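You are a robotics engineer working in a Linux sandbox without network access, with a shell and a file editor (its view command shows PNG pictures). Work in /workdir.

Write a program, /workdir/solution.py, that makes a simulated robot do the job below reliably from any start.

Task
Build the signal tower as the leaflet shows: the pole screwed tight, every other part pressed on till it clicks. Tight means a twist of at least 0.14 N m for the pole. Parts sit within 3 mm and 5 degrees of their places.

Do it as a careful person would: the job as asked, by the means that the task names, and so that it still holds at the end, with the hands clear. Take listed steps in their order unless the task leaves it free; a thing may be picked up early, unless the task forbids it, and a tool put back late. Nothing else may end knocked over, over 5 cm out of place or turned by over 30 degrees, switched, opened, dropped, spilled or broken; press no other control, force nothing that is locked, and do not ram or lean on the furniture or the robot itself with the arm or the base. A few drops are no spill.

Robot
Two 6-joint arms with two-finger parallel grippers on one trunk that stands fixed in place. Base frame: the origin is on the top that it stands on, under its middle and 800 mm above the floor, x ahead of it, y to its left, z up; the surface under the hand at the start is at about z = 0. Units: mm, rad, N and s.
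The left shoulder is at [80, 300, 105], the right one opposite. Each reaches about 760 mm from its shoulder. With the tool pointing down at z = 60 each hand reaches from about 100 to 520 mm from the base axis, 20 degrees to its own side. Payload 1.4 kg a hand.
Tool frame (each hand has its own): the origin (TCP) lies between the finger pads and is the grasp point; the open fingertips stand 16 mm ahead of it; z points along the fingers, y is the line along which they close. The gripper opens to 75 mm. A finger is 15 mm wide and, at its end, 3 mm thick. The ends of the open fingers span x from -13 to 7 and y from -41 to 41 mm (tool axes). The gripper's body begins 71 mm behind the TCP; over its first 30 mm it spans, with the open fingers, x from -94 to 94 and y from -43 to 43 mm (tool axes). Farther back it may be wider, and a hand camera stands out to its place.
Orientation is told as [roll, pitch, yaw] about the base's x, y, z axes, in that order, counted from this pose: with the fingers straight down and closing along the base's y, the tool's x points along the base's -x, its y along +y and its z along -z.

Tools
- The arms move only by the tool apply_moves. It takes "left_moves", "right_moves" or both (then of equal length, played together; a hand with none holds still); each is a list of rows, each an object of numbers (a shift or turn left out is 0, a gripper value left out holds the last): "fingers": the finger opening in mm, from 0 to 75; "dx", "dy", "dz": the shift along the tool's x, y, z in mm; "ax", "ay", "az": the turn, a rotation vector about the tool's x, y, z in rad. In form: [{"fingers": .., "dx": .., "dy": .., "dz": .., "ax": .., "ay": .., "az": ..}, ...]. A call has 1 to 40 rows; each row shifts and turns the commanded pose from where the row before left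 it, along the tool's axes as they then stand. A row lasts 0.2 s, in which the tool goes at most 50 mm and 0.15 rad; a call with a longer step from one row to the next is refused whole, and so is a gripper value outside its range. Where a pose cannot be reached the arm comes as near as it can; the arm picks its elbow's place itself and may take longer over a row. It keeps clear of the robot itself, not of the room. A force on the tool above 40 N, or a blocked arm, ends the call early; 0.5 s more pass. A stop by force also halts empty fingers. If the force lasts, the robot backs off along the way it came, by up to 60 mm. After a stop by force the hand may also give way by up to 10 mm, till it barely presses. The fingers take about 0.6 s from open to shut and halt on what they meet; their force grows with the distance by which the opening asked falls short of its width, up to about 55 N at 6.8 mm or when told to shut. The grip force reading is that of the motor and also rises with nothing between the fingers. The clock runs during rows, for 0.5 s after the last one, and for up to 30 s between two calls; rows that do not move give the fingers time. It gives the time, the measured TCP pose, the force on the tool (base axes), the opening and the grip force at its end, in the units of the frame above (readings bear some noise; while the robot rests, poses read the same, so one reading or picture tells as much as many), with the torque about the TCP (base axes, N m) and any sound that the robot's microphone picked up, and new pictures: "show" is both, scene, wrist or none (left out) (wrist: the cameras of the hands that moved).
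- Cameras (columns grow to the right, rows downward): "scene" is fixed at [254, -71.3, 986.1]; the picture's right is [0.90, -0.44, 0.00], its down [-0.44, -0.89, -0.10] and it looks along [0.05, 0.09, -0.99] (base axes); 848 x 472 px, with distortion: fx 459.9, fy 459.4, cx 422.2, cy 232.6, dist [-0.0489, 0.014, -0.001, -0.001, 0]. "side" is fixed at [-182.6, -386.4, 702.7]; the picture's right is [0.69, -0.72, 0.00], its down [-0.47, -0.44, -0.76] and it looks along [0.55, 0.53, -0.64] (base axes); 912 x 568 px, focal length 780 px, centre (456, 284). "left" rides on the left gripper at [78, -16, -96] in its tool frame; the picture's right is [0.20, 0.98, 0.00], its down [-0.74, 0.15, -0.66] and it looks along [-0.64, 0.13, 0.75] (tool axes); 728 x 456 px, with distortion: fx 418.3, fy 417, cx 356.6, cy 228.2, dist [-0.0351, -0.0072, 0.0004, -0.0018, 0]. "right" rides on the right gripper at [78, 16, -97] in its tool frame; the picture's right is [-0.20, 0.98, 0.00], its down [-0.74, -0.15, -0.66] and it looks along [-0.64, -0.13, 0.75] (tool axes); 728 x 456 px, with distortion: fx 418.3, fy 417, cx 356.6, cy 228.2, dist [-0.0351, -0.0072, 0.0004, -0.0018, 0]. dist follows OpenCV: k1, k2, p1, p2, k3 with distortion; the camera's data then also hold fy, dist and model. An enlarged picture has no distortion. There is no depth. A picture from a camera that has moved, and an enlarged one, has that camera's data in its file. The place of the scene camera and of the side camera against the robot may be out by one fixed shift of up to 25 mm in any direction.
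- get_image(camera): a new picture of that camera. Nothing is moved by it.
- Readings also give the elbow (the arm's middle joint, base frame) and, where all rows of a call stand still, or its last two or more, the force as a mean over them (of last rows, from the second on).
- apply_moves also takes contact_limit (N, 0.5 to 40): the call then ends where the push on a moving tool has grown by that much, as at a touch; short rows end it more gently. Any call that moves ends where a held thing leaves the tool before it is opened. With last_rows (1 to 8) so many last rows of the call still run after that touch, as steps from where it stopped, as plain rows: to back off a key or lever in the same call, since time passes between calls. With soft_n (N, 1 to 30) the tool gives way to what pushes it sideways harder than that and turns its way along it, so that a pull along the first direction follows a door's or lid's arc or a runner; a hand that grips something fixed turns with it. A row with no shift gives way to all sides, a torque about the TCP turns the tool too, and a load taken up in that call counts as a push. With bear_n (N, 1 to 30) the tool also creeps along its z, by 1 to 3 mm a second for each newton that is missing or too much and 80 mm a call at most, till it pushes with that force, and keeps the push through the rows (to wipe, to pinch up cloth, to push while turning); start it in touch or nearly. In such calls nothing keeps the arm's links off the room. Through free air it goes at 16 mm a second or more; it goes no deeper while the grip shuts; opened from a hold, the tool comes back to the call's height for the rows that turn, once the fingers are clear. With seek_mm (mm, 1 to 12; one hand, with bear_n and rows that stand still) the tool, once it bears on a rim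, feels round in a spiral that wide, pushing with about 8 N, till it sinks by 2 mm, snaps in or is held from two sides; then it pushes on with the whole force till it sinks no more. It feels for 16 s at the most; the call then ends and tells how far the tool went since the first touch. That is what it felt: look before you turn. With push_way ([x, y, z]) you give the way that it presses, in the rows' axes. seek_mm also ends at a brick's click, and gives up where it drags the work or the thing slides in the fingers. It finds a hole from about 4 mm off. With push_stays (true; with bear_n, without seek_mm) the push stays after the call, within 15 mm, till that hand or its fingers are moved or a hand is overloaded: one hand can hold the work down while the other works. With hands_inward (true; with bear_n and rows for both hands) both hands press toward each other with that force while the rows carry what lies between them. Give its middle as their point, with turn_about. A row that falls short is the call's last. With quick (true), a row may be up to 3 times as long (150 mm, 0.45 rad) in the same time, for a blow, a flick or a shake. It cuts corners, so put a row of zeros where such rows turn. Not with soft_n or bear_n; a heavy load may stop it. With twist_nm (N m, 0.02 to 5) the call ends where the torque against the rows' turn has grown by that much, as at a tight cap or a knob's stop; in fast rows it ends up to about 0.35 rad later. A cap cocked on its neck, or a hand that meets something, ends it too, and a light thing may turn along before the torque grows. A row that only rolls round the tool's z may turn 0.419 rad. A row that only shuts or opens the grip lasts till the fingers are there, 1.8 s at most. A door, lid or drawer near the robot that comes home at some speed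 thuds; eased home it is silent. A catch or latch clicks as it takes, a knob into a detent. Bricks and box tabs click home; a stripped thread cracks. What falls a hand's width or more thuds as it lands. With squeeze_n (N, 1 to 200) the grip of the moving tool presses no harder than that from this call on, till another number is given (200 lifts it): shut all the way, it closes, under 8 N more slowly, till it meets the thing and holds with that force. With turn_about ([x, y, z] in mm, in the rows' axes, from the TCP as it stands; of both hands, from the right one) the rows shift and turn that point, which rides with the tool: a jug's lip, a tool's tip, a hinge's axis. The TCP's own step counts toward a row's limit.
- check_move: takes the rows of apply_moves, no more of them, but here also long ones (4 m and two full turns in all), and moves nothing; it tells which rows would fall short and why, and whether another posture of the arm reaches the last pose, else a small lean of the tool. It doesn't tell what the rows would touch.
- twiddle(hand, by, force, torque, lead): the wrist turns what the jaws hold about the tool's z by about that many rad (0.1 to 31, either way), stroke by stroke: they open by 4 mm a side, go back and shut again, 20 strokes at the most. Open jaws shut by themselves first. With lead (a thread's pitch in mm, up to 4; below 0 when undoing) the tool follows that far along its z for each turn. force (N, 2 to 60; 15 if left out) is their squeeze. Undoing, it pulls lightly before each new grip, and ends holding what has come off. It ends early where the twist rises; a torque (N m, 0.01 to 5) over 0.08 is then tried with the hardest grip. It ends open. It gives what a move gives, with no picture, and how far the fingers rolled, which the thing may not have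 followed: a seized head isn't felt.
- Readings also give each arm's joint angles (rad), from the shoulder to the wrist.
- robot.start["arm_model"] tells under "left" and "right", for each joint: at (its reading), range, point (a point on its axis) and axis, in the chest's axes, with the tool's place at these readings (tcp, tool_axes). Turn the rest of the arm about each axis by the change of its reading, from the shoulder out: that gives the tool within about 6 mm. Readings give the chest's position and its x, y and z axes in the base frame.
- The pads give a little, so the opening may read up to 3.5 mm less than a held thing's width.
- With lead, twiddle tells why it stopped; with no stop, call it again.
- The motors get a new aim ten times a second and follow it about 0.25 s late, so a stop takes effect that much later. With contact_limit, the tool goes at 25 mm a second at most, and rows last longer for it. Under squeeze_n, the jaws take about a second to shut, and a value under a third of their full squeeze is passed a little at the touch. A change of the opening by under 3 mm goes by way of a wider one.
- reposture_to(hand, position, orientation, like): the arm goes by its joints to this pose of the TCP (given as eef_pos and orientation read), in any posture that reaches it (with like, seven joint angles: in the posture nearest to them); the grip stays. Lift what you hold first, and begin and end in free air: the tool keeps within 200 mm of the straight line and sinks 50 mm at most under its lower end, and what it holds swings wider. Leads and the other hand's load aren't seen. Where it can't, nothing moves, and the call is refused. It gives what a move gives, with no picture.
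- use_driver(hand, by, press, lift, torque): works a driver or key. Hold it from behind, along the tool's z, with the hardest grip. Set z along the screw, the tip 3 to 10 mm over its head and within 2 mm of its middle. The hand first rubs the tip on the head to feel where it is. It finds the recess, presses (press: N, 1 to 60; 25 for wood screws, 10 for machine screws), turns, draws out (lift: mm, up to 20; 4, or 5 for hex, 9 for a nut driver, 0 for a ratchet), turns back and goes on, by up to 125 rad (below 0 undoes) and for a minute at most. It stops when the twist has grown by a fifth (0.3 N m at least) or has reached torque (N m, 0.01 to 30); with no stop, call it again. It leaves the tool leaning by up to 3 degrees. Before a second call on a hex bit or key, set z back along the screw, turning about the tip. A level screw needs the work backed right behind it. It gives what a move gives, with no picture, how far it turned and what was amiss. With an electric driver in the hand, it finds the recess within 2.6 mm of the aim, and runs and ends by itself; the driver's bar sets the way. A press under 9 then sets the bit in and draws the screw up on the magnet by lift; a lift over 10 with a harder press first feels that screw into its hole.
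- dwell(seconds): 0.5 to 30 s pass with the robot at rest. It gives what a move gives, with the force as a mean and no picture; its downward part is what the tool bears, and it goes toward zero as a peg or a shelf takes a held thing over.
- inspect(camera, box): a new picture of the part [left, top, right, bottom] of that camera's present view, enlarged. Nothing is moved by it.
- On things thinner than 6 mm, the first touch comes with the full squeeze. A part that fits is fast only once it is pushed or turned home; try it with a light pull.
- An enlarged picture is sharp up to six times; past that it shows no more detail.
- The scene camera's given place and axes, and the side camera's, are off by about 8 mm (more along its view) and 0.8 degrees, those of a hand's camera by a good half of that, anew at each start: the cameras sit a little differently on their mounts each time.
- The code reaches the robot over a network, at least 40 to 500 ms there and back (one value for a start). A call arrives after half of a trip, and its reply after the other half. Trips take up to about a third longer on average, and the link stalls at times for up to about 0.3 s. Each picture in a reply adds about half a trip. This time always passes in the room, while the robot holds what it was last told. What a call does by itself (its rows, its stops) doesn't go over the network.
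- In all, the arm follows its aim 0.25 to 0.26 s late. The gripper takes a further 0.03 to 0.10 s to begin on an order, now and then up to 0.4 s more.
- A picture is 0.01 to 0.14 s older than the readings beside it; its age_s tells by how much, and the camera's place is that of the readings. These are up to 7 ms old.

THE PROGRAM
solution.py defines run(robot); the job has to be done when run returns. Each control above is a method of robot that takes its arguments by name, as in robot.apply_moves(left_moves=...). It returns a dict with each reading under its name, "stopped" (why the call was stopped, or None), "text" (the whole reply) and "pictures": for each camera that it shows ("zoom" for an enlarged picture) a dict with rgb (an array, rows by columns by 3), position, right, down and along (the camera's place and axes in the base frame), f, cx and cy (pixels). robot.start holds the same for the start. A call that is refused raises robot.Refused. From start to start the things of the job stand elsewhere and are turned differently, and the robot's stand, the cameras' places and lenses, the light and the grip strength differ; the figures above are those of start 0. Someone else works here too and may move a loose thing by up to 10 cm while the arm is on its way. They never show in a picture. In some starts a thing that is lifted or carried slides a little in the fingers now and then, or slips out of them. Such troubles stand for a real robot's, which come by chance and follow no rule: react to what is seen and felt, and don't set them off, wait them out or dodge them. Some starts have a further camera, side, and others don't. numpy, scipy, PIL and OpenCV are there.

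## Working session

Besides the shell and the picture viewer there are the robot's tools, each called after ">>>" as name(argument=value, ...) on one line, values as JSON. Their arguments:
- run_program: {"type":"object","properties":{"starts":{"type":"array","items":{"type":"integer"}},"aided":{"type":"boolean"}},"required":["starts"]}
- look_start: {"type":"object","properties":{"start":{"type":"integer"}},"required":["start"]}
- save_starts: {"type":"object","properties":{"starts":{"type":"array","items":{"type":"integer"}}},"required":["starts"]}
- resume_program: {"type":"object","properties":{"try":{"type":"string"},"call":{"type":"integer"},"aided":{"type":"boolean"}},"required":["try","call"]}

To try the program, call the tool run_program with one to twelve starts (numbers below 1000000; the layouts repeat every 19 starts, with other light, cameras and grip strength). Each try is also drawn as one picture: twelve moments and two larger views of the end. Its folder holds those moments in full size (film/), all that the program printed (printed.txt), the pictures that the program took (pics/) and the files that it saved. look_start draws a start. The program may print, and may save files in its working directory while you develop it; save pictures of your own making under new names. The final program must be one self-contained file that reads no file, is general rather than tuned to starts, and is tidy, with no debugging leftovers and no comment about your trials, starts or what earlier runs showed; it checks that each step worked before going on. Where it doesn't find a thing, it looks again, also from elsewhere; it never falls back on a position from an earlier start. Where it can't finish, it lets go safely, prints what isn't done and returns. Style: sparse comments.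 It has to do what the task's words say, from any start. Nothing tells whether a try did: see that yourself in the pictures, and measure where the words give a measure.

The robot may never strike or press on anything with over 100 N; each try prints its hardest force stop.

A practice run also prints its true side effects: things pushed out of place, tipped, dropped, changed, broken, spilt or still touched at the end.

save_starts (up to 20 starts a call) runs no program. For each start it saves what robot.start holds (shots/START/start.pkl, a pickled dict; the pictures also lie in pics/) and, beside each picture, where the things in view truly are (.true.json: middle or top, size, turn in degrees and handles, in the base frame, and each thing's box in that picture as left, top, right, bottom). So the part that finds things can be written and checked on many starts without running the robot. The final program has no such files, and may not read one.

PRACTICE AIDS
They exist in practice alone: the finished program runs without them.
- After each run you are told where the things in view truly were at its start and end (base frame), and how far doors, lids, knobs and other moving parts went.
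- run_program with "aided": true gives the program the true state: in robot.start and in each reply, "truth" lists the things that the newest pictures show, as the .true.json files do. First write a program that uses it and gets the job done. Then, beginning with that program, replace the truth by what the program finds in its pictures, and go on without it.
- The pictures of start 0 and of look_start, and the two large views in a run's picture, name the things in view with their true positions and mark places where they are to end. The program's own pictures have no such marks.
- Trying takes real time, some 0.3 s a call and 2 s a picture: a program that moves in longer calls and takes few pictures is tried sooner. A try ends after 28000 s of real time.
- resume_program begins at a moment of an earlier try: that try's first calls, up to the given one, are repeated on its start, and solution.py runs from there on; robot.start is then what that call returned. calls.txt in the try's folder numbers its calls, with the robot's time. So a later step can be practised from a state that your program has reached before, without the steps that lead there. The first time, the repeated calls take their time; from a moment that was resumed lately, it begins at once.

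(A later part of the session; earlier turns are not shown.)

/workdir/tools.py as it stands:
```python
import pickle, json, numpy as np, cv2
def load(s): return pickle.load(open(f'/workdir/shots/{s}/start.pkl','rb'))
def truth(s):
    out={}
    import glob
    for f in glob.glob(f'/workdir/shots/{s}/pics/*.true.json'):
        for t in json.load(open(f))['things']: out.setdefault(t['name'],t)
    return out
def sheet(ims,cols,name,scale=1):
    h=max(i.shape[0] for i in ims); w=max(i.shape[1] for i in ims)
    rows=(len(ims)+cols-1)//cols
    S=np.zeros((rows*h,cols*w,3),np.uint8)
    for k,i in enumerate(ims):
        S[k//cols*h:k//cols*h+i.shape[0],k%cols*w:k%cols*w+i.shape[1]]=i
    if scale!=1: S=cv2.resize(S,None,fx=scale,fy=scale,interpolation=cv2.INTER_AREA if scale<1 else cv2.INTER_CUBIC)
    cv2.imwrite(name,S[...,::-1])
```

```bash
cd /workdir; python3 -c "
from tools import *
for s in range(19):
    d=load(s); T=truth(s); P=d['pictures']
    print('---',s,list(P), P['scene']['position'], P['scene']['rgb'].shape, round(P['scene']['f']), P['left']['rgb'].shape, round(P['left']['f']), d['left_eef_pos'], d['chest position'])
    for n,t in T.items():
        if any(w in n for w in ('foot','pole','terminal','lamp','lens','cover','board')): print('   ',n,t['centre'],t.get('size'),t.get('yaw'),t.get('tilt'),t.get('foot_top_z'))
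" | cut -c1-190
python3 -c "
from tools import *
for g in range(0,19,6):
    sheet([load(s)['pictures']['scene']['rgb'] for s in range(g,min(g+6,19))],2,f'v/scene{g}.png')
"
```

```text
--- 0 ['scene', 'right', 'left', 'side'] [254.  -71.3 986.1] (472, 848, 3) 460 (456, 728, 3) 418 [396.3, 295.7, 127.9] [-0.0, -0.0, 105.2]
    tower foot [422.0, 96.0, 17.0] [120.0, 120.0, 34.0] 156.0 0 [0.0, 34.0]
    pole [354.0, 350.0, 31.0] [25.0, 25.0, 62.0] 30.0 0 [0.0, 62.0]
    terminal unit [384.0, 261.0, 31.0] [50.0, 50.0, 38.0] 152.0 0 [12.0, 50.0]
    green plug-in lamp [511.0, 297.0, 16.0] [17.0, 17.0, 31.0] -23.0 0 [0.0, 31.0]
    green lens [264.0, -108.0, 36.0] [50.0, 49.0, 48.0] -26.0 0 [12.0, 60.0]
    yellow plug-in lamp [208.0, 257.0, 16.0] [17.0, 17.0, 31.0] 136.0 0 [0.0, 31.0]
    yellow lens [288.0, -199.0, 36.0] [50.0, 49.0, 48.0] 37.0 0 [12.0, 60.0]
    red plug-in lamp [300.0, 199.0, 28.0] [17.0, 17.0, 31.0] -123.0 0 [12.0, 43.0]
    red lens [400.0, -50.0, 24.0] [50.0, 49.0, 48.0] 45.0 0 [0.0, 48.0]
    top cover [252.0, 327.0, 21.0] [50.0, 50.0, 17.0] -19.0 0 [12.0, 29.0]
    lamp board [360.0, 266.0, 12.0] [140.0, 280.0, 24.0] -90.0 0 [0.0, 24.0]
--- 1 ['scene', 'right', 'left', 'side'] [  1.5  68.9 956.5] (472, 848, 3) 508 (456, 728, 3) 418 [396.0, 295.6, 121.2] [0.0, -0.0, 104.9]
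    tower foot [275.0, 13.0, 17.0] [120.0, 120.0, 34.0] -90.0 0 [0.0, 34.0]
    pole [295.0, 275.0, 43.0] [25.0, 25.0, 62.0] 170.0 0 [12.0, 74.0]
    terminal unit [314.0, 136.0, 26.0] [50.0, 50.0, 38.0] 63.0 19 [-3.0, 54.0]
    green plug-in lamp [383.0, 152.0, 28.0] [17.0, 17.0, 31.0] 176.0 0 [12.0, 43.0]
    green lens [425.0, -5.0, 24.0] [50.0, 49.0, 48.0] 72.0 0 [0.0, 48.0]
    yellow plug-in lamp [413.0, 277.0, 20.0] [17.0, 17.0, 31.0] 87.0 90 [9.0, 32.0]
    yellow lens [179.0, -87.0, 24.0] [50.0, 49.0, 48.0] 79.0 0 [0.0, 48.0]
    red plug-in lamp [403.0, 226.0, 20.0] [17.0, 17.0, 31.0] -99.0 90 [9.0, 32.0]
    red lens [329.0, -94.0, 30.0] [50.0, 49.0, 48.0] 150.0 16 [-2.0, 62.0]
    top cover [233.0, 150.0, 17.0] [50.0, 50.0, 17.0] 53.0 20 [-3.0, 37.0]
--- 2 ['scene', 'right', 'left', 'side'] [ 117.9 -110.4  949.1] (472, 848, 3) 478 (456, 728, 3) 418 [396.9, 295.5, 126.5] [0.1, 0.1, 104.9]
    tower foot [449.0, 74.0, 17.0] [120.0, 120.0, 34.0] -95.0 0 [0.0, 34.0]
    pole [231.0, 327.0, 43.0] [25.0, 25.0, 62.0] -45.0 0 [12.0, 74.0]
    terminal unit [281.0, 208.0, 31.0] [50.0, 50.0, 38.0] -176.0 0 [12.0, 50.0]
    green plug-in lamp [230.0, 230.0, 28.0] [17.0, 17.0, 31.0] 39.0 0 [12.0, 43.0]
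    green lens [438.0, -58.0, 31.0] [50.0, 49.0, 48.0] -172.0 18 [0.0, 62.0]
    yellow plug-in lamp [385.0, 297.0, 28.0] [17.0, 17.0, 31.0] 68.0 0 [12.0, 43.0]
    yellow lens [269.0, -113.0, 36.0] [50.0, 49.0, 48.0] 23.0 0 [12.0, 60.0]
    red plug-in lamp [374.0, 204.0, 28.0] [17.0, 17.0, 31.0] 43.0 0 [12.0, 43.0]
    red lens [256.0, 1.0, 24.0] [50.0, 49.0, 48.0] 161.0 0 [0.0, 48.0]
    top cover [329.0, 307.0, 21.0] [50.0, 50.0, 17.0] 19.0 0 [12.0, 29.0]
--- 3 ['scene', 'right', 'left', 'side'] [ 88.2  60.9 937.4] (472, 848, 3) 527 (456, 728, 3) 418 [396.2, 295.5, 130.3] [-0.2, 0.2, 105.0]
    tower foot [249.0, -2.0, 17.0] [120.0, 120.0, 34.0] 102.0 0 [0.0, 34.0]
    pole [429.0, 153.0, 43.0] [25.0, 25.0, 62.0] 153.0 0 [12.0, 74.0]
    terminal unit [298.0, 219.0, 31.0] [50.0, 50.0, 38.0] 117.0 0 [12.0, 50.0]
    green plug-in lamp [239.0, 187.0, 28.0] [17.0, 17.0, 31.0] 94.0 0 [12.0, 43.0]
    green lens [404.0, -90.0, 24.0] [50.0, 49.0, 48.0] 127.0 0 [0.0, 48.0]
    yellow plug-in lamp [402.0, 271.0, 28.0] [17.0, 17.0, 31.0] 40.0 0 [12.0, 43.0]
    yellow lens [429.0, 1.0, 24.0] [50.0, 49.0, 48.0] 167.0 0 [0.0, 48.0]
    red plug-in lamp [281.0, 306.0, 8.0] [17.0, 17.0, 31.0] 11.0 90 [-1.0, 18.0]
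    red lens [349.0, -221.0, 36.0] [50.0, 49.0, 48.0] 20.0 0 [12.0, 60.0]
    top cover [325.0, 135.0, 21.0] [50.0, 50.0, 17.0] 35.0 0 [12.0, 29.0]
--- 4 ['scene', 'right', 'left', 'side'] [ 58.8 -43.7 996.9] (472, 848, 3) 592 (456, 728, 3) 418 [396.0, 295.5, 127.4] [0.1, 0.1, 105.0]
    tower foot [359.0, 126.0, 17.0] [120.0, 120.0, 34.0] -92.0 0 [0.0, 34.0]
    pole [471.0, 196.0, 13.0] [25.0, 25.0, 62.0] -178.0 90 [-3.0, 28.0]
    terminal unit [229.0, 377.0, 31.0] [50.0, 50.0, 38.0] 115.0 0 [12.0, 50.0]
    green plug-in lamp [247.0, 232.0, 16.0] [17.0, 17.0, 31.0] 79.0 0 [0.0, 31.0]
    green lens [481.0, 83.0, 24.0] [50.0, 49.0, 48.0] -144.0 0 [0.0, 48.0]
    yellow plug-in lamp [468.0, 321.0, 28.0] [17.0, 17.0, 31.0] -54.0 0 [12.0, 43.0]
    yellow lens [215.0, 74.0, 24.0] [50.0, 49.0, 48.0] 25.0 0 [0.0, 48.0]
    red plug-in lamp [478.0, 375.0, 28.0] [17.0, 17.0, 31.0] -166.0 0 [12.0, 43.0]
    red lens [436.0, 0.0, 30.0] [50.0, 49.0, 48.0] -21.0 15 [-2.0, 62.0]
    top cover [270.0, 286.0, 21.0] [50.0, 50.0, 17.0] -90.0 0 [12.0, 29.0]
    lamp board [360.0, 316.0, 12.0] [140.0, 280.0, 24.0] -90.0 0 [0.0, 24.0]
--- 5 ['scene', 'right', 'left', 'side'] [ 111.  -106.8  968.4] (472, 848, 3) 425 (456, 728, 3) 418 [396.1, 296.0, 126.6] [-0.1, -0.1, 105.0]
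    tower foot [224.0, 77.0, 17.0] [120.0, 120.0, 34.0] -5.0 0 [0.0, 34.0]
    pole [483.0, 278.0, 43.0] [25.0, 25.0, 62.0] 86.0 0 [12.0, 74.0]
    terminal unit [387.0, 299.0, 31.0] [50.0, 50.0, 38.0] 145.0 0 [12.0, 50.0]
    green plug-in lamp [344.0, 395.0, 16.0] [17.0, 17.0, 31.0] 8.0 0 [0.0, 31.0]
    green lens [173.0, -129.0, 25.0] [50.0, 49.0, 48.0] -92.0 90 [0.0, 49.0]
    yellow plug-in lamp [384.0, 362.0, 28.0] [17.0, 17.0, 31.0] -130.0 0 [12.0, 43.0]
    yellow lens [278.0, -44.0, 36.0] [50.0, 49.0, 48.0] 102.0 0 [12.0, 60.0]
    red plug-in lamp [460.0, 345.0, 28.0] [17.0, 17.0, 31.0] -20.0 0 [12.0, 43.0]
    red lens [466.0, 31.0, 24.0] [50.0, 49.0, 48.0] -101.0 0 [0.0, 48.0]
    top cover [208.0, 284.0, 18.0] [50.0, 50.0, 17.0] -75.0 24 [-2.0, 38.0]
    lamp board [355.0, 314.0, 12.0] [140.0, 280.0, 24.0] -89.0 0 [0.0, 24.0]
--- 6 ['scene', 'right', 'left', 'side'] [-77.   26.9 600.4] (472, 848, 3) 413 (456, 728, 3) 418 [391.3, 296.0, 122.0] [0.1, 0.0, 105.0]
    tower foot [236.0, -18.0, 17.0] [120.0, 120.0, 34.0] -108.0 0 [0.0, 34.0]
    pole [403.0, 172.0, 43.0] [25.0, 25.0, 62.0] 118.0 0 [12.0, 74.0]
    terminal unit [278.0, 161.0, 31.0] [50.0, 50.0, 38.0] 77.0 0 [12.0, 50.0]
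    green plug-in lamp [257.0, 317.0, 10.0] [17.0, 17.0, 31.0] -179.0 77 [-3.0, 23.0]
    green lens [425.0, -93.0, 24.0] [50.0, 49.0, 48.0] -168.0 0 [0.0, 48.0]
    yellow plug-in lamp [286.0, 226.0, 28.0] [17.0, 17.0, 31.0] -78.0 0 [12.0, 43.0]
    yellow lens [402.0, 49.0, 24.0] [50.0, 49.0, 48.0] -148.0 0 [0.0, 48.0]
    red plug-in lamp [183.0, 146.0, 16.0] [17.0, 17.0, 31.0] 107.0 0 [0.0, 31.0]
    red lens [297.0, -190.0, 36.0] [50.0, 49.0, 48.0] -92.0 0 [12.0, 60.0]
    top cover [193.0, 195.0, 21.0] [50.0, 50.0, 17.0] -90.0 0 [12.0, 29.0]
--- 7 ['scene', 'right', 'left', 'side'] [112.9 -58.3 979.8] (472, 848, 3) 465 (456, 728, 3) 418 [396.2, 295.8, 131.6] [0.1, 0.2, 105.1]
    tower foot [290.0, 73.0, 17.0] [120.0, 120.0, 34.0] -101.0 0 [0.0, 34.0]
    pole [478.0, 306.0, 43.0] [25.0, 25.0, 62.0] -120.0 0 [12.0, 74.0]
    terminal unit [484.0, 178.0, 26.0] [50.0, 50.0, 38.0] 114.0 19 [-3.0, 55.0]
    green plug-in lamp [397.0, 183.0, 16.0] [17.0, 17.0, 31.0] -91.0 0 [0.0, 31.0]
    green lens [284.0, -39.0, 24.0] [50.0, 49.0, 48.0] -4.0 0 [0.0, 48.0]
    yellow plug-in lamp [351.0, 310.0, 28.0] [17.0, 17.0, 31.0] 124.0 0 [12.0, 43.0]
    yellow lens [214.0, -52.0, 30.0] [50.0, 49.0, 48.0] 101.0 15 [-2.0, 61.0]
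    red plug-in lamp [321.0, 234.0, 28.0] [17.0, 17.0, 31.0] 56.0 0 [12.0, 43.0]
    red lens [374.0, -197.0, 36.0] [50.0, 49.0, 48.0] -74.0 0 [12.0, 60.0]
    top cover [213.0, 214.0, 17.0] [50.0, 50.0, 17.0] -41.0 21 [-4.0, 38.0]
    lamp board [360.0, 266.0, 12.0] [140.0, 280.0, 24.0] -90.0 0 [0.0, 24.0]
--- 8 ['scene', 'right', 'left', 'side'] [  82.5 -171.5  960.3] (472, 848, 3) 614 (456, 728, 3) 418 [397.7, 296.1, 116.5] [-0.1, 0.1, 105.0]
    tower foot [240.0, 44.0, 17.0] [120.0, 120.0, 34.0] -40.0 0 [0.0, 34.0]
    pole [316.0, 296.0, 43.0] [25.0, 25.0, 62.0] 30.0 0 [12.0, 74.0]
    terminal unit [233.0, 328.0, 28.0] [50.0, 50.0, 38.0] 75.0 27 [-3.0, 59.0]
    green plug-in lamp [407.0, 188.0, 28.0] [17.0, 17.0, 31.0] -106.0 0 [12.0, 43.0]
    green lens [407.0, 48.0, 24.0] [50.0, 49.0, 48.0] -136.0 0 [0.0, 48.0]
    yellow plug-in lamp [488.0, 215.0, 28.0] [17.0, 17.0, 31.0] 119.0 0 [12.0, 43.0]
    yellow lens [358.0, -94.0, 36.0] [50.0, 49.0, 48.0] -78.0 0 [12.0, 60.0]
    red plug-in lamp [511.0, 299.0, 16.0] [17.0, 17.0, 31.0] -24.0 0 [0.0, 31.0]
    red lens [343.0, -191.0, 36.0] [50.0, 49.0, 48.0] -76.0 0 [12.0, 60.0]
    top cover [386.0, 264.0, 21.0] [50.0, 50.0, 17.0] 121.0 0 [12.0, 29.0]
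    lamp board [362.0, 252.0, 12.0] [140.0, 280.0, 24.0] -88.0 0 [0.0, 24.0]
--- 9 ['scene', 'right', 'left', 'side'] [ 67.   82.8 974.9] (472, 848, 3) 536 (456, 728, 3) 418 [396.7, 295.6, 125.9] [0.0, 0.0, 104.9]
    tower foot [273.0, 16.0, 17.0] [120.0, 120.0, 34.0] -138.0 0 [0.0, 34.0]
    pole [171.0, 171.0, 13.0] [25.0, 25.0, 62.0] -94.0 90 [-3.0, 28.0]
    terminal unit [373.0, 166.0, 31.0] [50.0, 50.0, 38.0] 57.0 0 [12.0, 50.0]
    green plug-in lamp [545.0, 256.0, 8.0] [17.0, 17.0, 31.0] 70.0 90 [-1.0, 18.0]
    green lens [477.0, -229.0, 36.0] [50.0, 49.0, 48.0] -17.0 0 [12.0, 60.0]
    yellow plug-in lamp [453.0, 318.0, 9.0] [17.0, 17.0, 31.0] -171.0 90 [-3.0, 21.0]
    yellow lens [186.0, -122.0, 25.0] [50.0, 49.0, 48.0] -124.0 90 [-10.0, 60.0]
    red plug-in lamp [276.0, 135.0, 16.0] [17.0, 17.0, 31.0] -113.0 0 [0.0, 31.0]
    red lens [456.0, -89.0, 30.0] [50.0, 49.0, 48.0] -153.0 15 [-2.0, 61.0]
    top cover [267.0, 253.0, 22.0] [50.0, 50.0, 17.0] -80.0 3 [12.0, 32.0]
    lamp board [365.0, 212.0, 12.0] [140.0, 280.0, 24.0] -94.0 0 [0.0, 24.0]
--- 10 ['scene', 'right', 'left', 'side'] [  81.  -121.5  991.5] (472, 848, 3) 497 (456, 728, 3) 418 [396.7, 295.7, 127.4] [-0.1, 0.0, 105.0]
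    tower foot [385.0, 24.0, 17.0] [120.0, 120.0, 34.0] 87.0 0 [0.0, 34.0]
    pole [176.0, 204.0, 12.0] [25.0, 25.0, 62.0] 99.0 90 [-4.0, 29.0]
    terminal unit [372.0, 246.0, 31.0] [50.0, 50.0, 38.0] 152.0 0 [12.0, 50.0]
    green plug-in lamp [470.0, 362.0, 8.0] [17.0, 17.0, 31.0] 39.0 90 [-4.0, 20.0]
    green lens [483.0, -182.0, 36.0] [50.0, 49.0, 48.0] 64.0 0 [12.0, 60.0]
    yellow plug-in lamp [467.0, 279.0, 28.0] [17.0, 17.0, 31.0] -10.0 0 [12.0, 43.0]
    yellow lens [222.0, -60.0, 30.0] [50.0, 49.0, 48.0] 58.0 18 [-3.0, 63.0]
    red plug-in lamp [475.0, 201.0, 28.0] [17.0, 17.0, 31.0] -67.0 0 [12.0, 43.0]
    red lens [320.0, -189.0, 36.0] [50.0, 49.0, 48.0] 40.0 0 [12.0, 60.0]
    top cover [296.0, 324.0, 21.0] [50.0, 50.0, 17.0] -130.0 0 [12.0, 29.0]
    lamp board [349.0, 258.0, 12.0] [140.0, 280.0, 24.0] -87.0 0 [0.0, 24.0]
--- 11 ['scene', 'right', 'left', 'side'] [  35.5 -124.1  921.7] (472, 848, 3) 614 (456, 728, 3) 418 [396.1, 296.1, 128.1] [-0.0, -0.0, 105.0]
    tower foot [319.0, 33.0, 17.0] [120.0, 120.0, 34.0] 96.0 0 [0.0, 34.0]
    pole [222.0, 282.0, 43.0] [25.0, 25.0, 62.0] -176.0 0 [12.0, 74.0]
    terminal unit [303.0, 292.0, 31.0] [50.0, 50.0, 38.0] -167.0 0 [12.0, 50.0]
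    green plug-in lamp [366.0, 302.0, 28.0] [17.0, 17.0, 31.0] 1.0 0 [12.0, 43.0]
    green lens [410.0, -88.0, 36.0] [50.0, 49.0, 48.0] -26.0 0 [12.0, 60.0]
    yellow plug-in lamp [478.0, 237.0, 20.0] [17.0, 17.0, 31.0] 93.0 90 [11.0, 30.0]
    yellow lens [440.0, 79.0, 24.0] [50.0, 49.0, 48.0] -80.0 0 [0.0, 48.0]
    red plug-in lamp [486.0, 204.0, 28.0] [17.0, 17.0, 31.0] -133.0 0 [12.0, 43.0]
    red lens [244.0, -109.0, 36.0] [50.0, 49.0, 48.0] -48.0 0 [12.0, 60.0]
    top cover [333.0, 182.0, 21.0] [50.0, 50.0, 17.0] 172.0 0 [12.0, 29.0]
--- 12 ['scene', 'right', 'left', 'side'] [119.8 -85.8 971.4] (472, 848, 3) 541 (456, 728, 3) 418 [397.1, 295.5, 127.4] [0.1, 0.0, 104.8]
    tower foot [387.0, 138.0, 17.0] [120.0, 120.0, 34.0] 97.0 0 [0.0, 34.0]
    pole [398.0, 370.0, 43.0] [25.0, 25.0, 62.0] -14.0 0 [12.0, 74.0]
    terminal unit [334.0, 276.0, 31.0] [50.0, 50.0, 38.0] -132.0 0 [12.0, 50.0]
    green plug-in lamp [347.0, 398.0, 13.0] [17.0, 17.0, 31.0] -76.0 48 [-5.0, 31.0]
    green lens [446.0, 5.0, 24.0] [50.0, 49.0, 48.0] -23.0 0 [0.0, 48.0]
    yellow plug-in lamp [290.0, 343.0, 28.0] [17.0, 17.0, 31.0] 7.0 0 [12.0, 43.0]
    yellow lens [318.0, -75.0, 36.0] [50.0, 49.0, 48.0] 16.0 0 [12.0, 60.0]
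    red plug-in lamp [207.0, 283.0, 16.0] [17.0, 17.0, 31.0] -109.0 0 [0.0, 31.0]
    red lens [333.0, 6.0, 24.0] [50.0, 49.0, 48.0] -28.0 0 [0.0, 48.0]
    top cover [231.0, 384.0, 17.0] [50.0, 50.0, 17.0] -48.0 21 [-1.0, 35.0]
    lamp board [360.0, 316.0, 12.0] [140.0, 280.0, 24.0] -90.0 0 [0.0, 24.0]
--- 13 ['scene', 'right', 'left', 'side'] [ 74.3 -86.4 952.3] (472, 848, 3) 443 (456, 728, 3) 418 [396.8, 295.2, 126.5] [0.1, -0.0, 104.9]
    tower foot [307.0, 42.0, 17.0] [120.0, 120.0, 34.0] 178.0 0 [0.0, 34.0]
    pole [273.0, 250.0, 43.0] [25.0, 25.0, 62.0] -96.0 0 [12.0, 74.0]
    terminal unit [384.0, 213.0, 31.0] [50.0, 50.0, 38.0] 123.0 0 [12.0, 50.0]
    green plug-in lamp [238.0, 289.0, 28.0] [17.0, 17.0, 31.0] 137.0 0 [12.0, 43.0]
    green lens [474.0, -14.0, 24.0] [50.0, 49.0, 48.0] -101.0 0 [0.0, 48.0]
    yellow plug-in lamp [288.0, 184.0, 16.0] [17.0, 17.0, 31.0] -88.0 0 [0.0, 31.0]
    yellow lens [203.0, -135.0, 31.0] [50.0, 49.0, 48.0] -84.0 21 [-1.0, 64.0]
    red plug-in lamp [404.0, 314.0, 28.0] [17.0, 17.0, 31.0] 127.0 0 [12.0, 43.0]
    red lens [328.0, -200.0, 36.0] [50.0, 49.0, 48.0] -123.0 0 [12.0, 60.0]
    top cover [233.0, 193.0, 17.0] [50.0, 50.0, 17.0] 108.0 20 [-4.0, 37.0]
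    lamp board [360.0, 266.0, 12.0] [140.0, 280.0, 24.0] -90.0 0 [0.0, 24.0]
--- 14 ['scene', 'right', 'left', 'side'] [ 86.5 -38.5 957.9] (472, 848, 3) 435 (456, 728, 3) 418 [396.6, 295.2, 127.6] [-0.0, -0.0, 105.1]
    tower foot [275.0, 13.0, 17.0] [120.0, 120.0, 34.0] -90.0 0 [0.0, 34.0]
    pole [350.0, 284.0, 43.0] [25.0, 25.0, 62.0] 92.0 0 [12.0, 74.0]
    terminal unit [324.0, 179.0, 31.0] [50.0, 50.0, 38.0] -18.0 0 [12.0, 50.0]
    green plug-in lamp [421.0, 132.0, 16.0] [17.0, 17.0, 31.0] -15.0 0 [0.0, 31.0]
    green lens [305.0, -129.0, 36.0] [50.0, 49.0, 48.0] -147.0 0 [12.0, 60.0]
    yellow plug-in lamp [249.0, 276.0, 28.0] [17.0, 17.0, 31.0] -121.0 0 [12.0, 43.0]
    yellow lens [161.0, -63.0, 24.0] [50.0, 49.0, 48.0] 157.0 0 [0.0, 48.0]
    red plug-in lamp [335.0, 243.0, 28.0] [17.0, 17.0, 31.0] -138.0 0 [12.0, 43.0]
    red lens [384.0, -9.0, 24.0] [50.0, 49.0, 48.0] 108.0 0 [0.0, 48.0]
    top cover [206.0, 172.0, 21.0] [50.0, 50.0, 17.0] 73.0 0 [12.0, 29.0]
--- 15 ['scene', 'right', 'left', 'side'] [149.5  60.8 936.9] (472, 848, 3) 543 (456, 728, 3) 418 [397.6, 295.3, 127.4] [0.1, -0.1, 104.9]
    tower foot [383.0, 10.0, 17.0] [120.0, 120.0, 34.0] -79.0 0 [0.0, 34.0]
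    pole [303.0, 303.0, 13.0] [25.0, 25.0, 62.0] -178.0 89 [-4.0, 29.0]
    terminal unit [353.0, 148.0, 31.0] [50.0, 50.0, 38.0] 16.0 0 [12.0, 50.0]
    green plug-in lamp [402.0, 216.0, 28.0] [17.0, 17.0, 31.0] 146.0 0 [12.0, 43.0]
    green lens [361.0, -222.0, 36.0] [50.0, 49.0, 48.0] 43.0 0 [12.0, 60.0]
    yellow plug-in lamp [497.0, 142.0, 28.0] [17.0, 17.0, 31.0] -101.0 0 [12.0, 43.0]
    yellow lens [375.0, -128.0, 36.0] [50.0, 49.0, 48.0] 8.0 0 [12.0, 60.0]
    red plug-in lamp [220.0, 239.0, 28.0] [17.0, 17.0, 31.0] -27.0 0 [12.0, 43.0]
    red lens [229.0, 48.0, 24.0] [50.0, 49.0, 48.0] -95.0 0 [0.0, 48.0]
    top cover [243.0, 157.0, 21.0] [50.0, 50.0, 17.0] -16.0 0 [12.0, 29.0]
--- 16 ['scene', 'right', 'left', 'side'] [  60.2 -117.4  976. ] (472, 848, 3) 438 (456, 728, 3) 418 [396.8, 295.4, 123.5] [0.0, -0.0, 105.1]
    tower foot [227.0, 39.0, 17.0] [120.0, 120.0, 34.0] -151.0 0 [0.0, 34.0]
    pole [139.0, 283.0, 12.0] [25.0, 25.0, 62.0] -91.0 90 [-2.0, 27.0]
    terminal unit [274.0, 297.0, 31.0] [50.0, 50.0, 38.0] 160.0 0 [12.0, 50.0]
    green plug-in lamp [391.0, 351.0, 16.0] [17.0, 17.0, 31.0] -99.0 0 [0.0, 31.0]
    green lens [307.0, -93.0, 36.0] [50.0, 49.0, 48.0] 101.0 0 [12.0, 60.0]
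    yellow plug-in lamp [423.0, 291.0, 28.0] [17.0, 17.0, 31.0] 36.0 0 [12.0, 43.0]
    yellow lens [146.0, -220.0, 25.0] [50.0, 49.0, 48.0] 126.0 90 [-5.0, 55.0]
    red plug-in lamp [353.0, 225.0, 28.0] [17.0, 17.0, 31.0] 175.0 0 [12.0, 43.0]
    red lens [451.0, -24.0, 25.0] [50.0, 49.0, 48.0] -176.0 90 [-10.0, 60.0]
    top cover [210.0, 224.0, 21.0] [50.0, 50.0, 17.0] -89.0 0 [12.0, 29.0]
--- 17 ['scene', 'right', 'left', 'side'] [-97.7 -14.3 913.3] (472, 848, 3) 614 (456, 728, 3) 418 [397.2, 295.3, 123.7] [-0.1, 0.1, 105.0]
    tower foot [290.0, 28.0, 17.0] [120.0, 120.0, 34.0] 14.0 0 [0.0, 34.0]
    pole [320.0, 262.0, 43.0] [25.0, 25.0, 62.0] -66.0 0 [12.0, 74.0]
    terminal unit [238.0, 286.0, 28.0] [50.0, 50.0, 38.0] -67.0 27 [-3.0, 59.0]
    green plug-in lamp [186.0, 168.0, 28.0] [17.0, 17.0, 31.0] -144.0 0 [12.0, 43.0]
    green lens [335.0, -124.0, 36.0] [50.0, 49.0, 48.0] -43.0 0 [12.0, 60.0]
    yellow plug-in lamp [402.0, 222.0, 28.0] [17.0, 17.0, 31.0] -87.0 0 [12.0, 43.0]
    yellow lens [163.0, -36.0, 24.0] [50.0, 49.0, 48.0] 151.0 0 [0.0, 48.0]
    red plug-in lamp [468.0, 170.0, 8.0] [17.0, 17.0, 31.0] 93.0 90 [-1.0, 18.0]
    red lens [418.0, -84.0, 24.0] [50.0, 49.0, 48.0] -157.0 0 [0.0, 48.0]
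    top cover [307.0, 197.0, 21.0] [50.0, 50.0, 17.0] -171.0 0 [12.0, 29.0]
--- 18 ['scene', 'right', 'left', 'side'] [109.2 -47.4 983.3] (472, 848, 3) 474 (456, 728, 3) 418 [396.8, 295.6, 124.8] [0.1, 0.0, 104.9]
    tower foot [254.0, 109.0, 17.0] [120.0, 120.0, 34.0] -100.0 0 [0.0, 34.0]
    pole [398.0, 388.0, 31.0] [25.0, 25.0, 62.0] -104.0 0 [0.0, 62.0]
    terminal unit [380.0, 252.0, 31.0] [50.0, 50.0, 38.0] 43.0 0 [12.0, 50.0]
    green plug-in lamp [142.0, 218.0, 9.0] [17.0, 17.0, 31.0] 153.0 90 [-1.0, 18.0]
    green lens [212.0, -16.0, 30.0] [50.0, 49.0, 48.0] -53.0 17 [-1.0, 62.0]
    yellow plug-in lamp [392.0, 344.0, 28.0] [17.0, 17.0, 31.0] 130.0 0 [12.0, 43.0]
    yellow lens [356.0, -149.0, 36.0] [50.0, 49.0, 48.0] -130.0 0 [12.0, 60.0]
    red plug-in lamp [500.0, 328.0, 16.0] [17.0, 17.0, 31.0] 109.0 0 [0.0, 31.0]
    red lens [447.0, -35.0, 36.0] [50.0, 49.0, 48.0] -36.0 0 [12.0, 60.0]
    top cover [275.0, 335.0, 22.0] [50.0, 50.0, 17.0] 77.0 3 [12.0, 32.0]
    lamp board [347.0, 307.0, 12.0] [140.0, 280.0, 24.0] -94.0 0 [0.0, 24.0]
```

View /workdir/v/scene0.png

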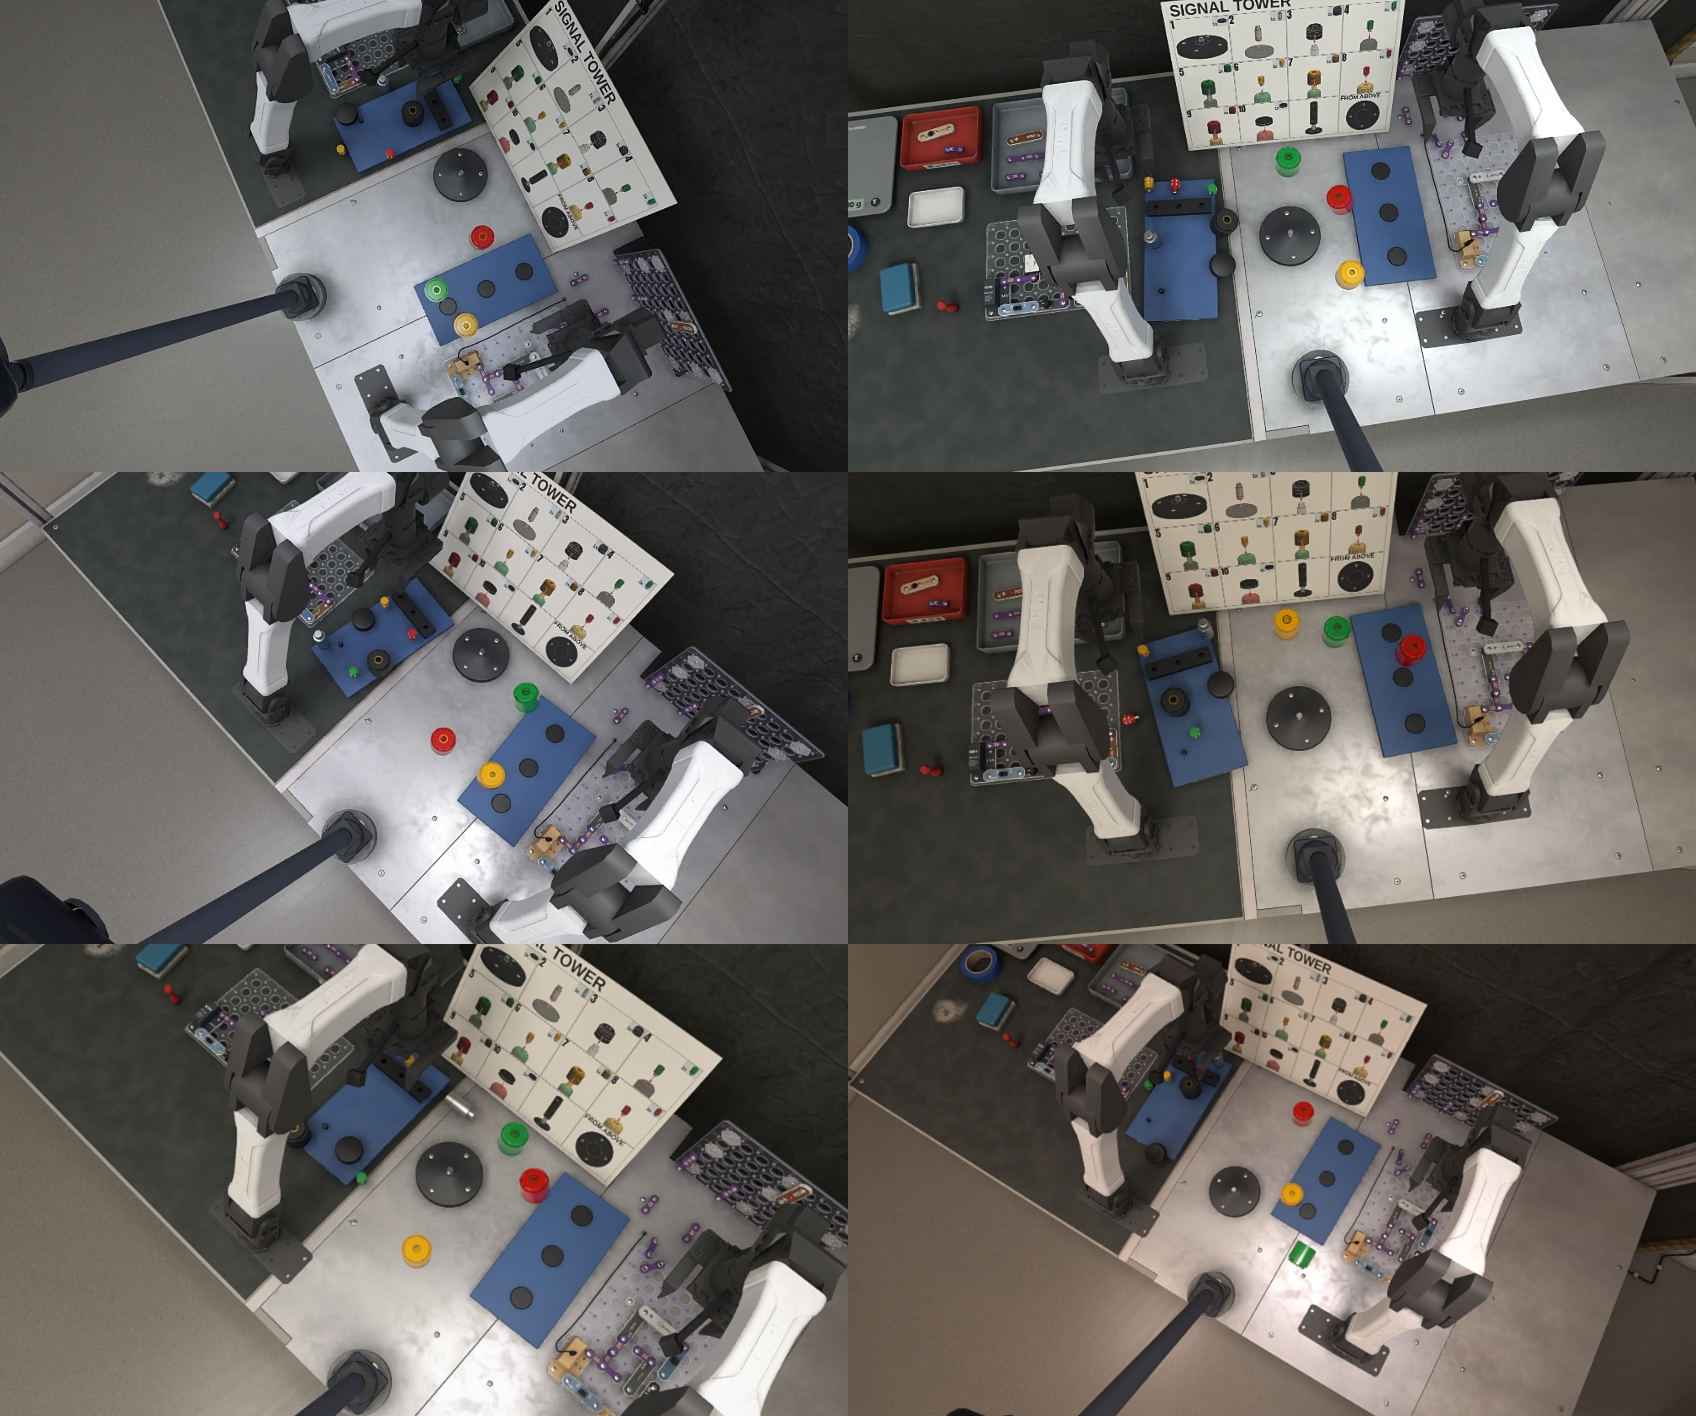

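View /workdir/v/scene6.png

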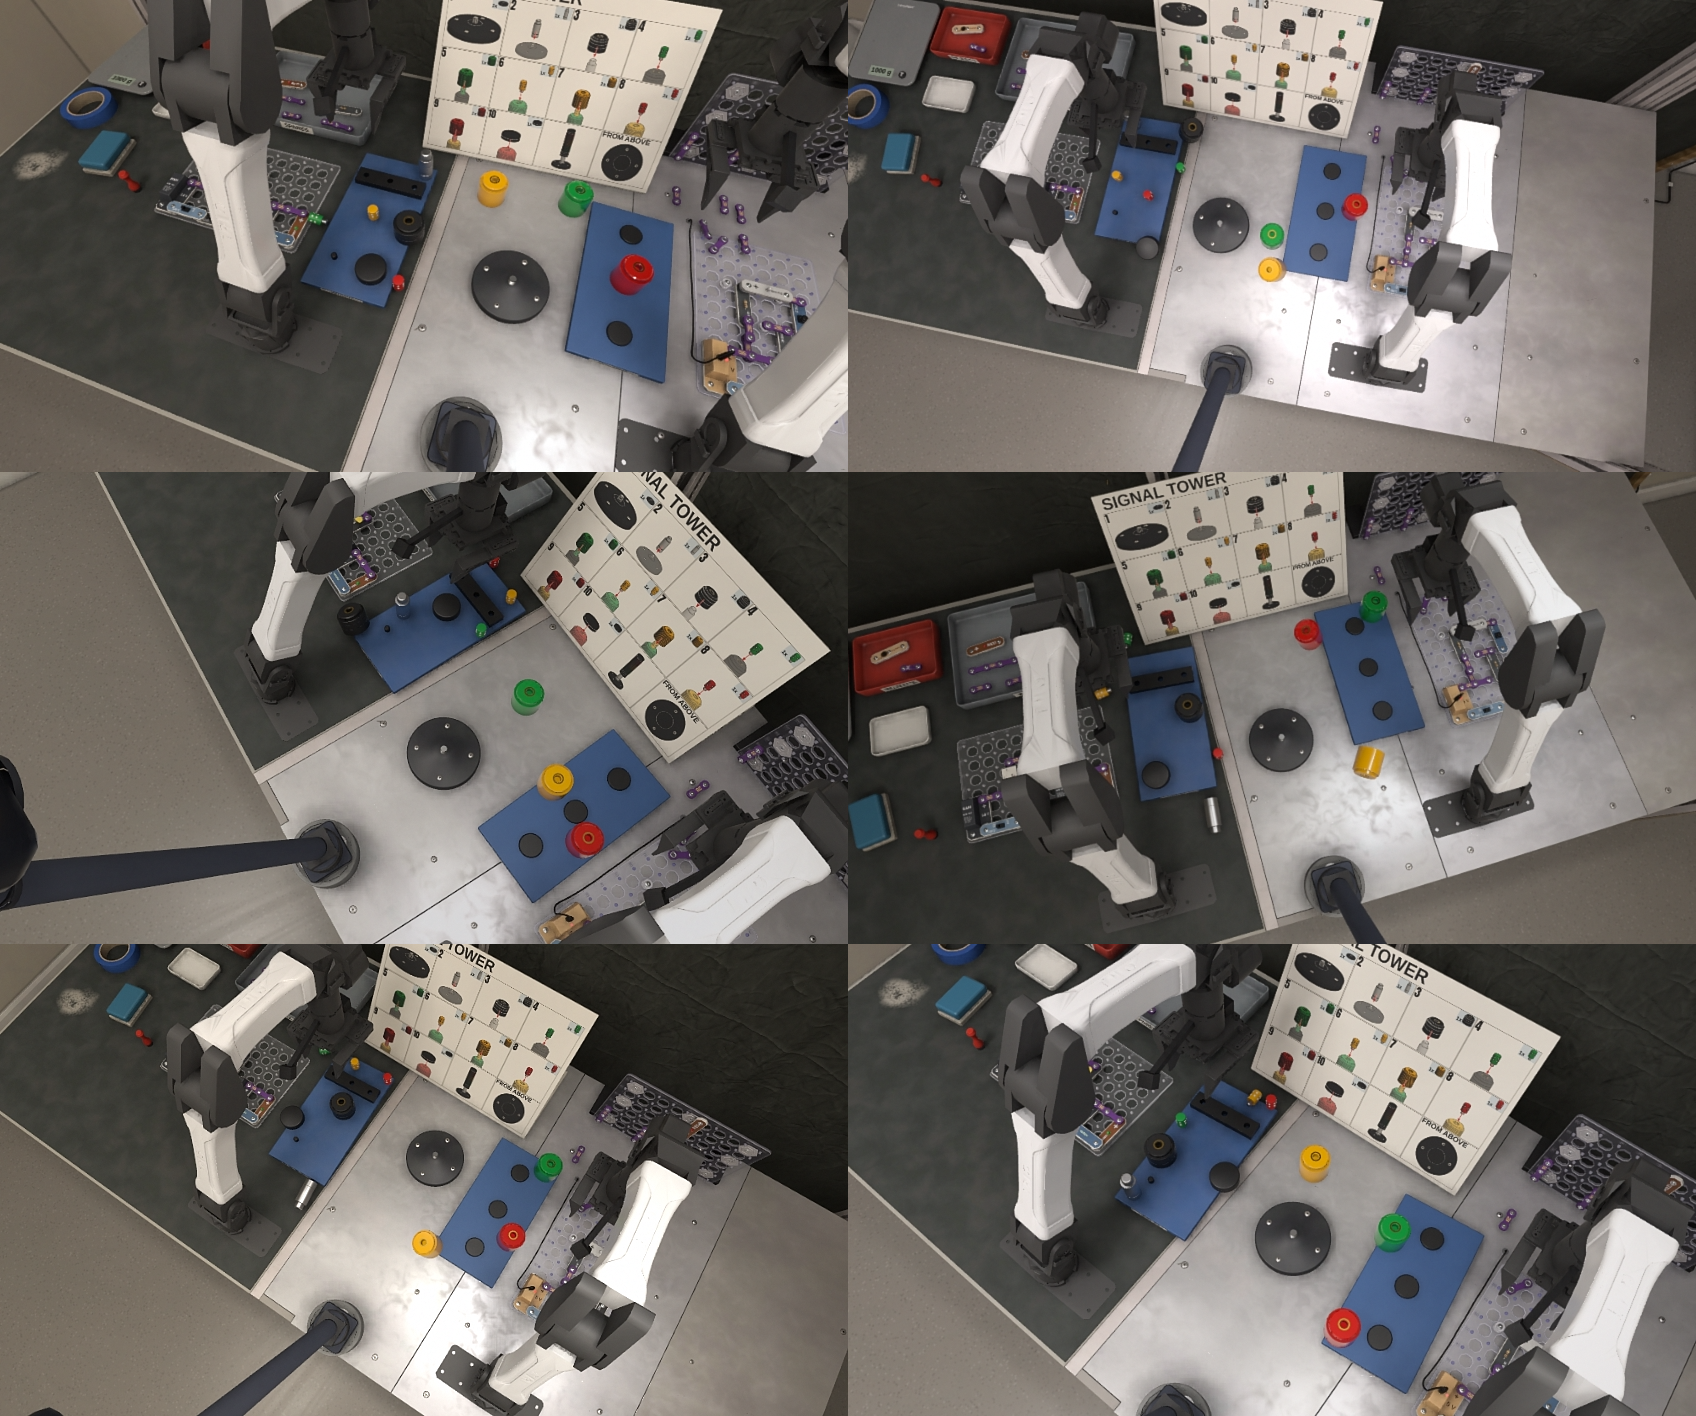

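View /workdir/v/scene12.png

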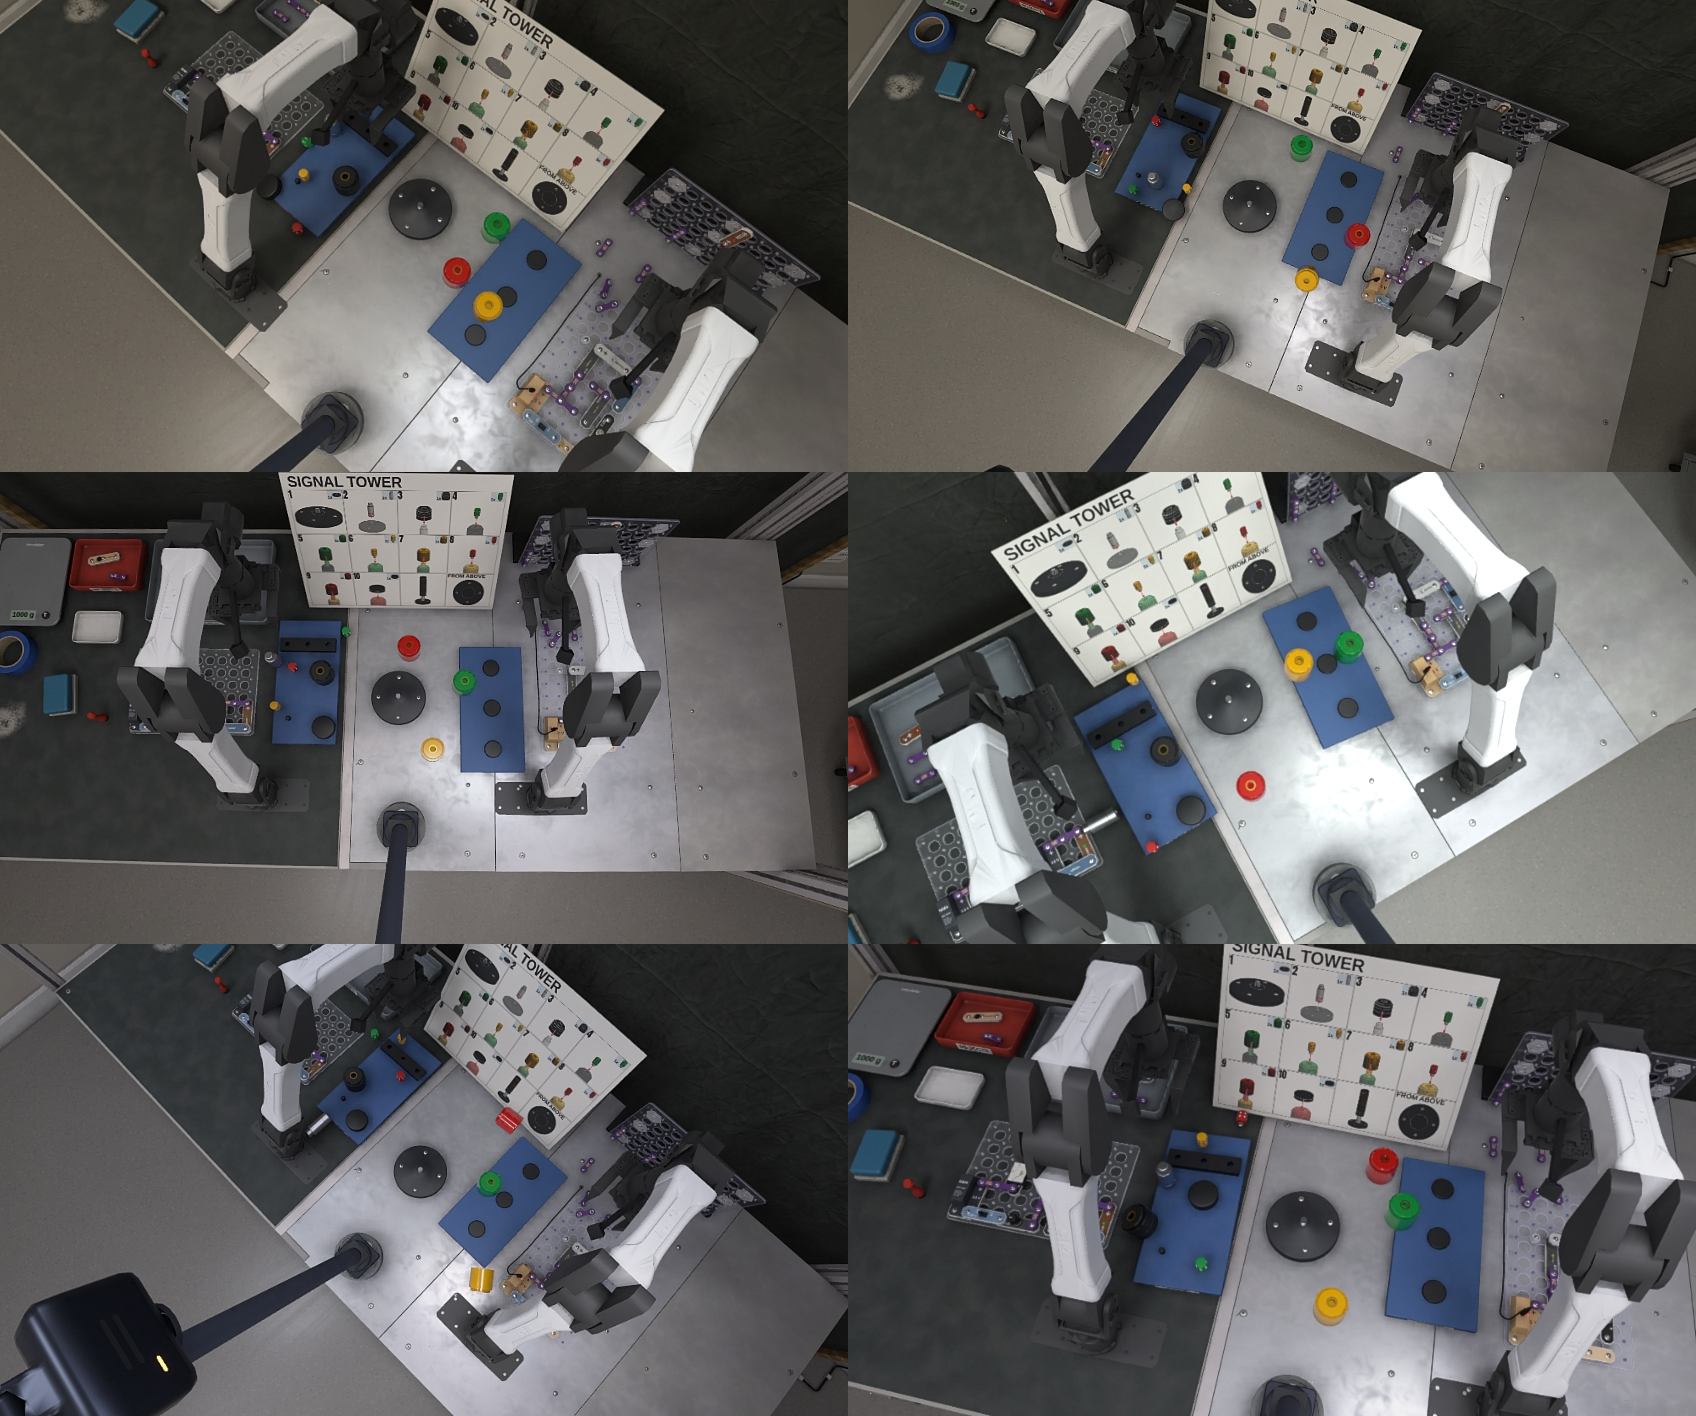

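```bash
cd /workdir; cat > solution.py <<'E'
import numpy as np, cv2
def sv(n,r):
    cv2.imwrite(n+'.png', r['pictures']['zoom']['rgb'][...,::-1])
    print(n,{k:v for k,v in r['pictures']['zoom'].items() if k!='rgb'}, r['pictures']['zoom']['rgb'].shape, r.get('time_s'))
def run(robot):
    print([m for m in dir(robot) if not m.startswith('_')])
    r=robot.inspect(camera='side',box=[470,30,830,340]); sv('leaf',r); print(r['text'])
    r=robot.inspect(camera='side',box=[500,55,660,190]); sv('leaf1',r)
    r=robot.inspect(camera='side',box=[640,90,820,260]); sv('leaf2',r)
    r=robot.inspect(camera='side',box=[470,170,740,340]); sv('leaf3',r)
    r=robot.inspect(camera='side',box=[280,210,430,345]); sv('parts',r)
    r=robot.inspect(camera='side',box=[460,270,620,400]); sv('foot',r)
    r=robot.inspect(camera='left',box=[220,0,560,120]); sv('lw',r)
    r=robot.inspect(camera='left',box=[280,210,360,280]); sv('lw2',r)
E
```

```text
(no output)
```

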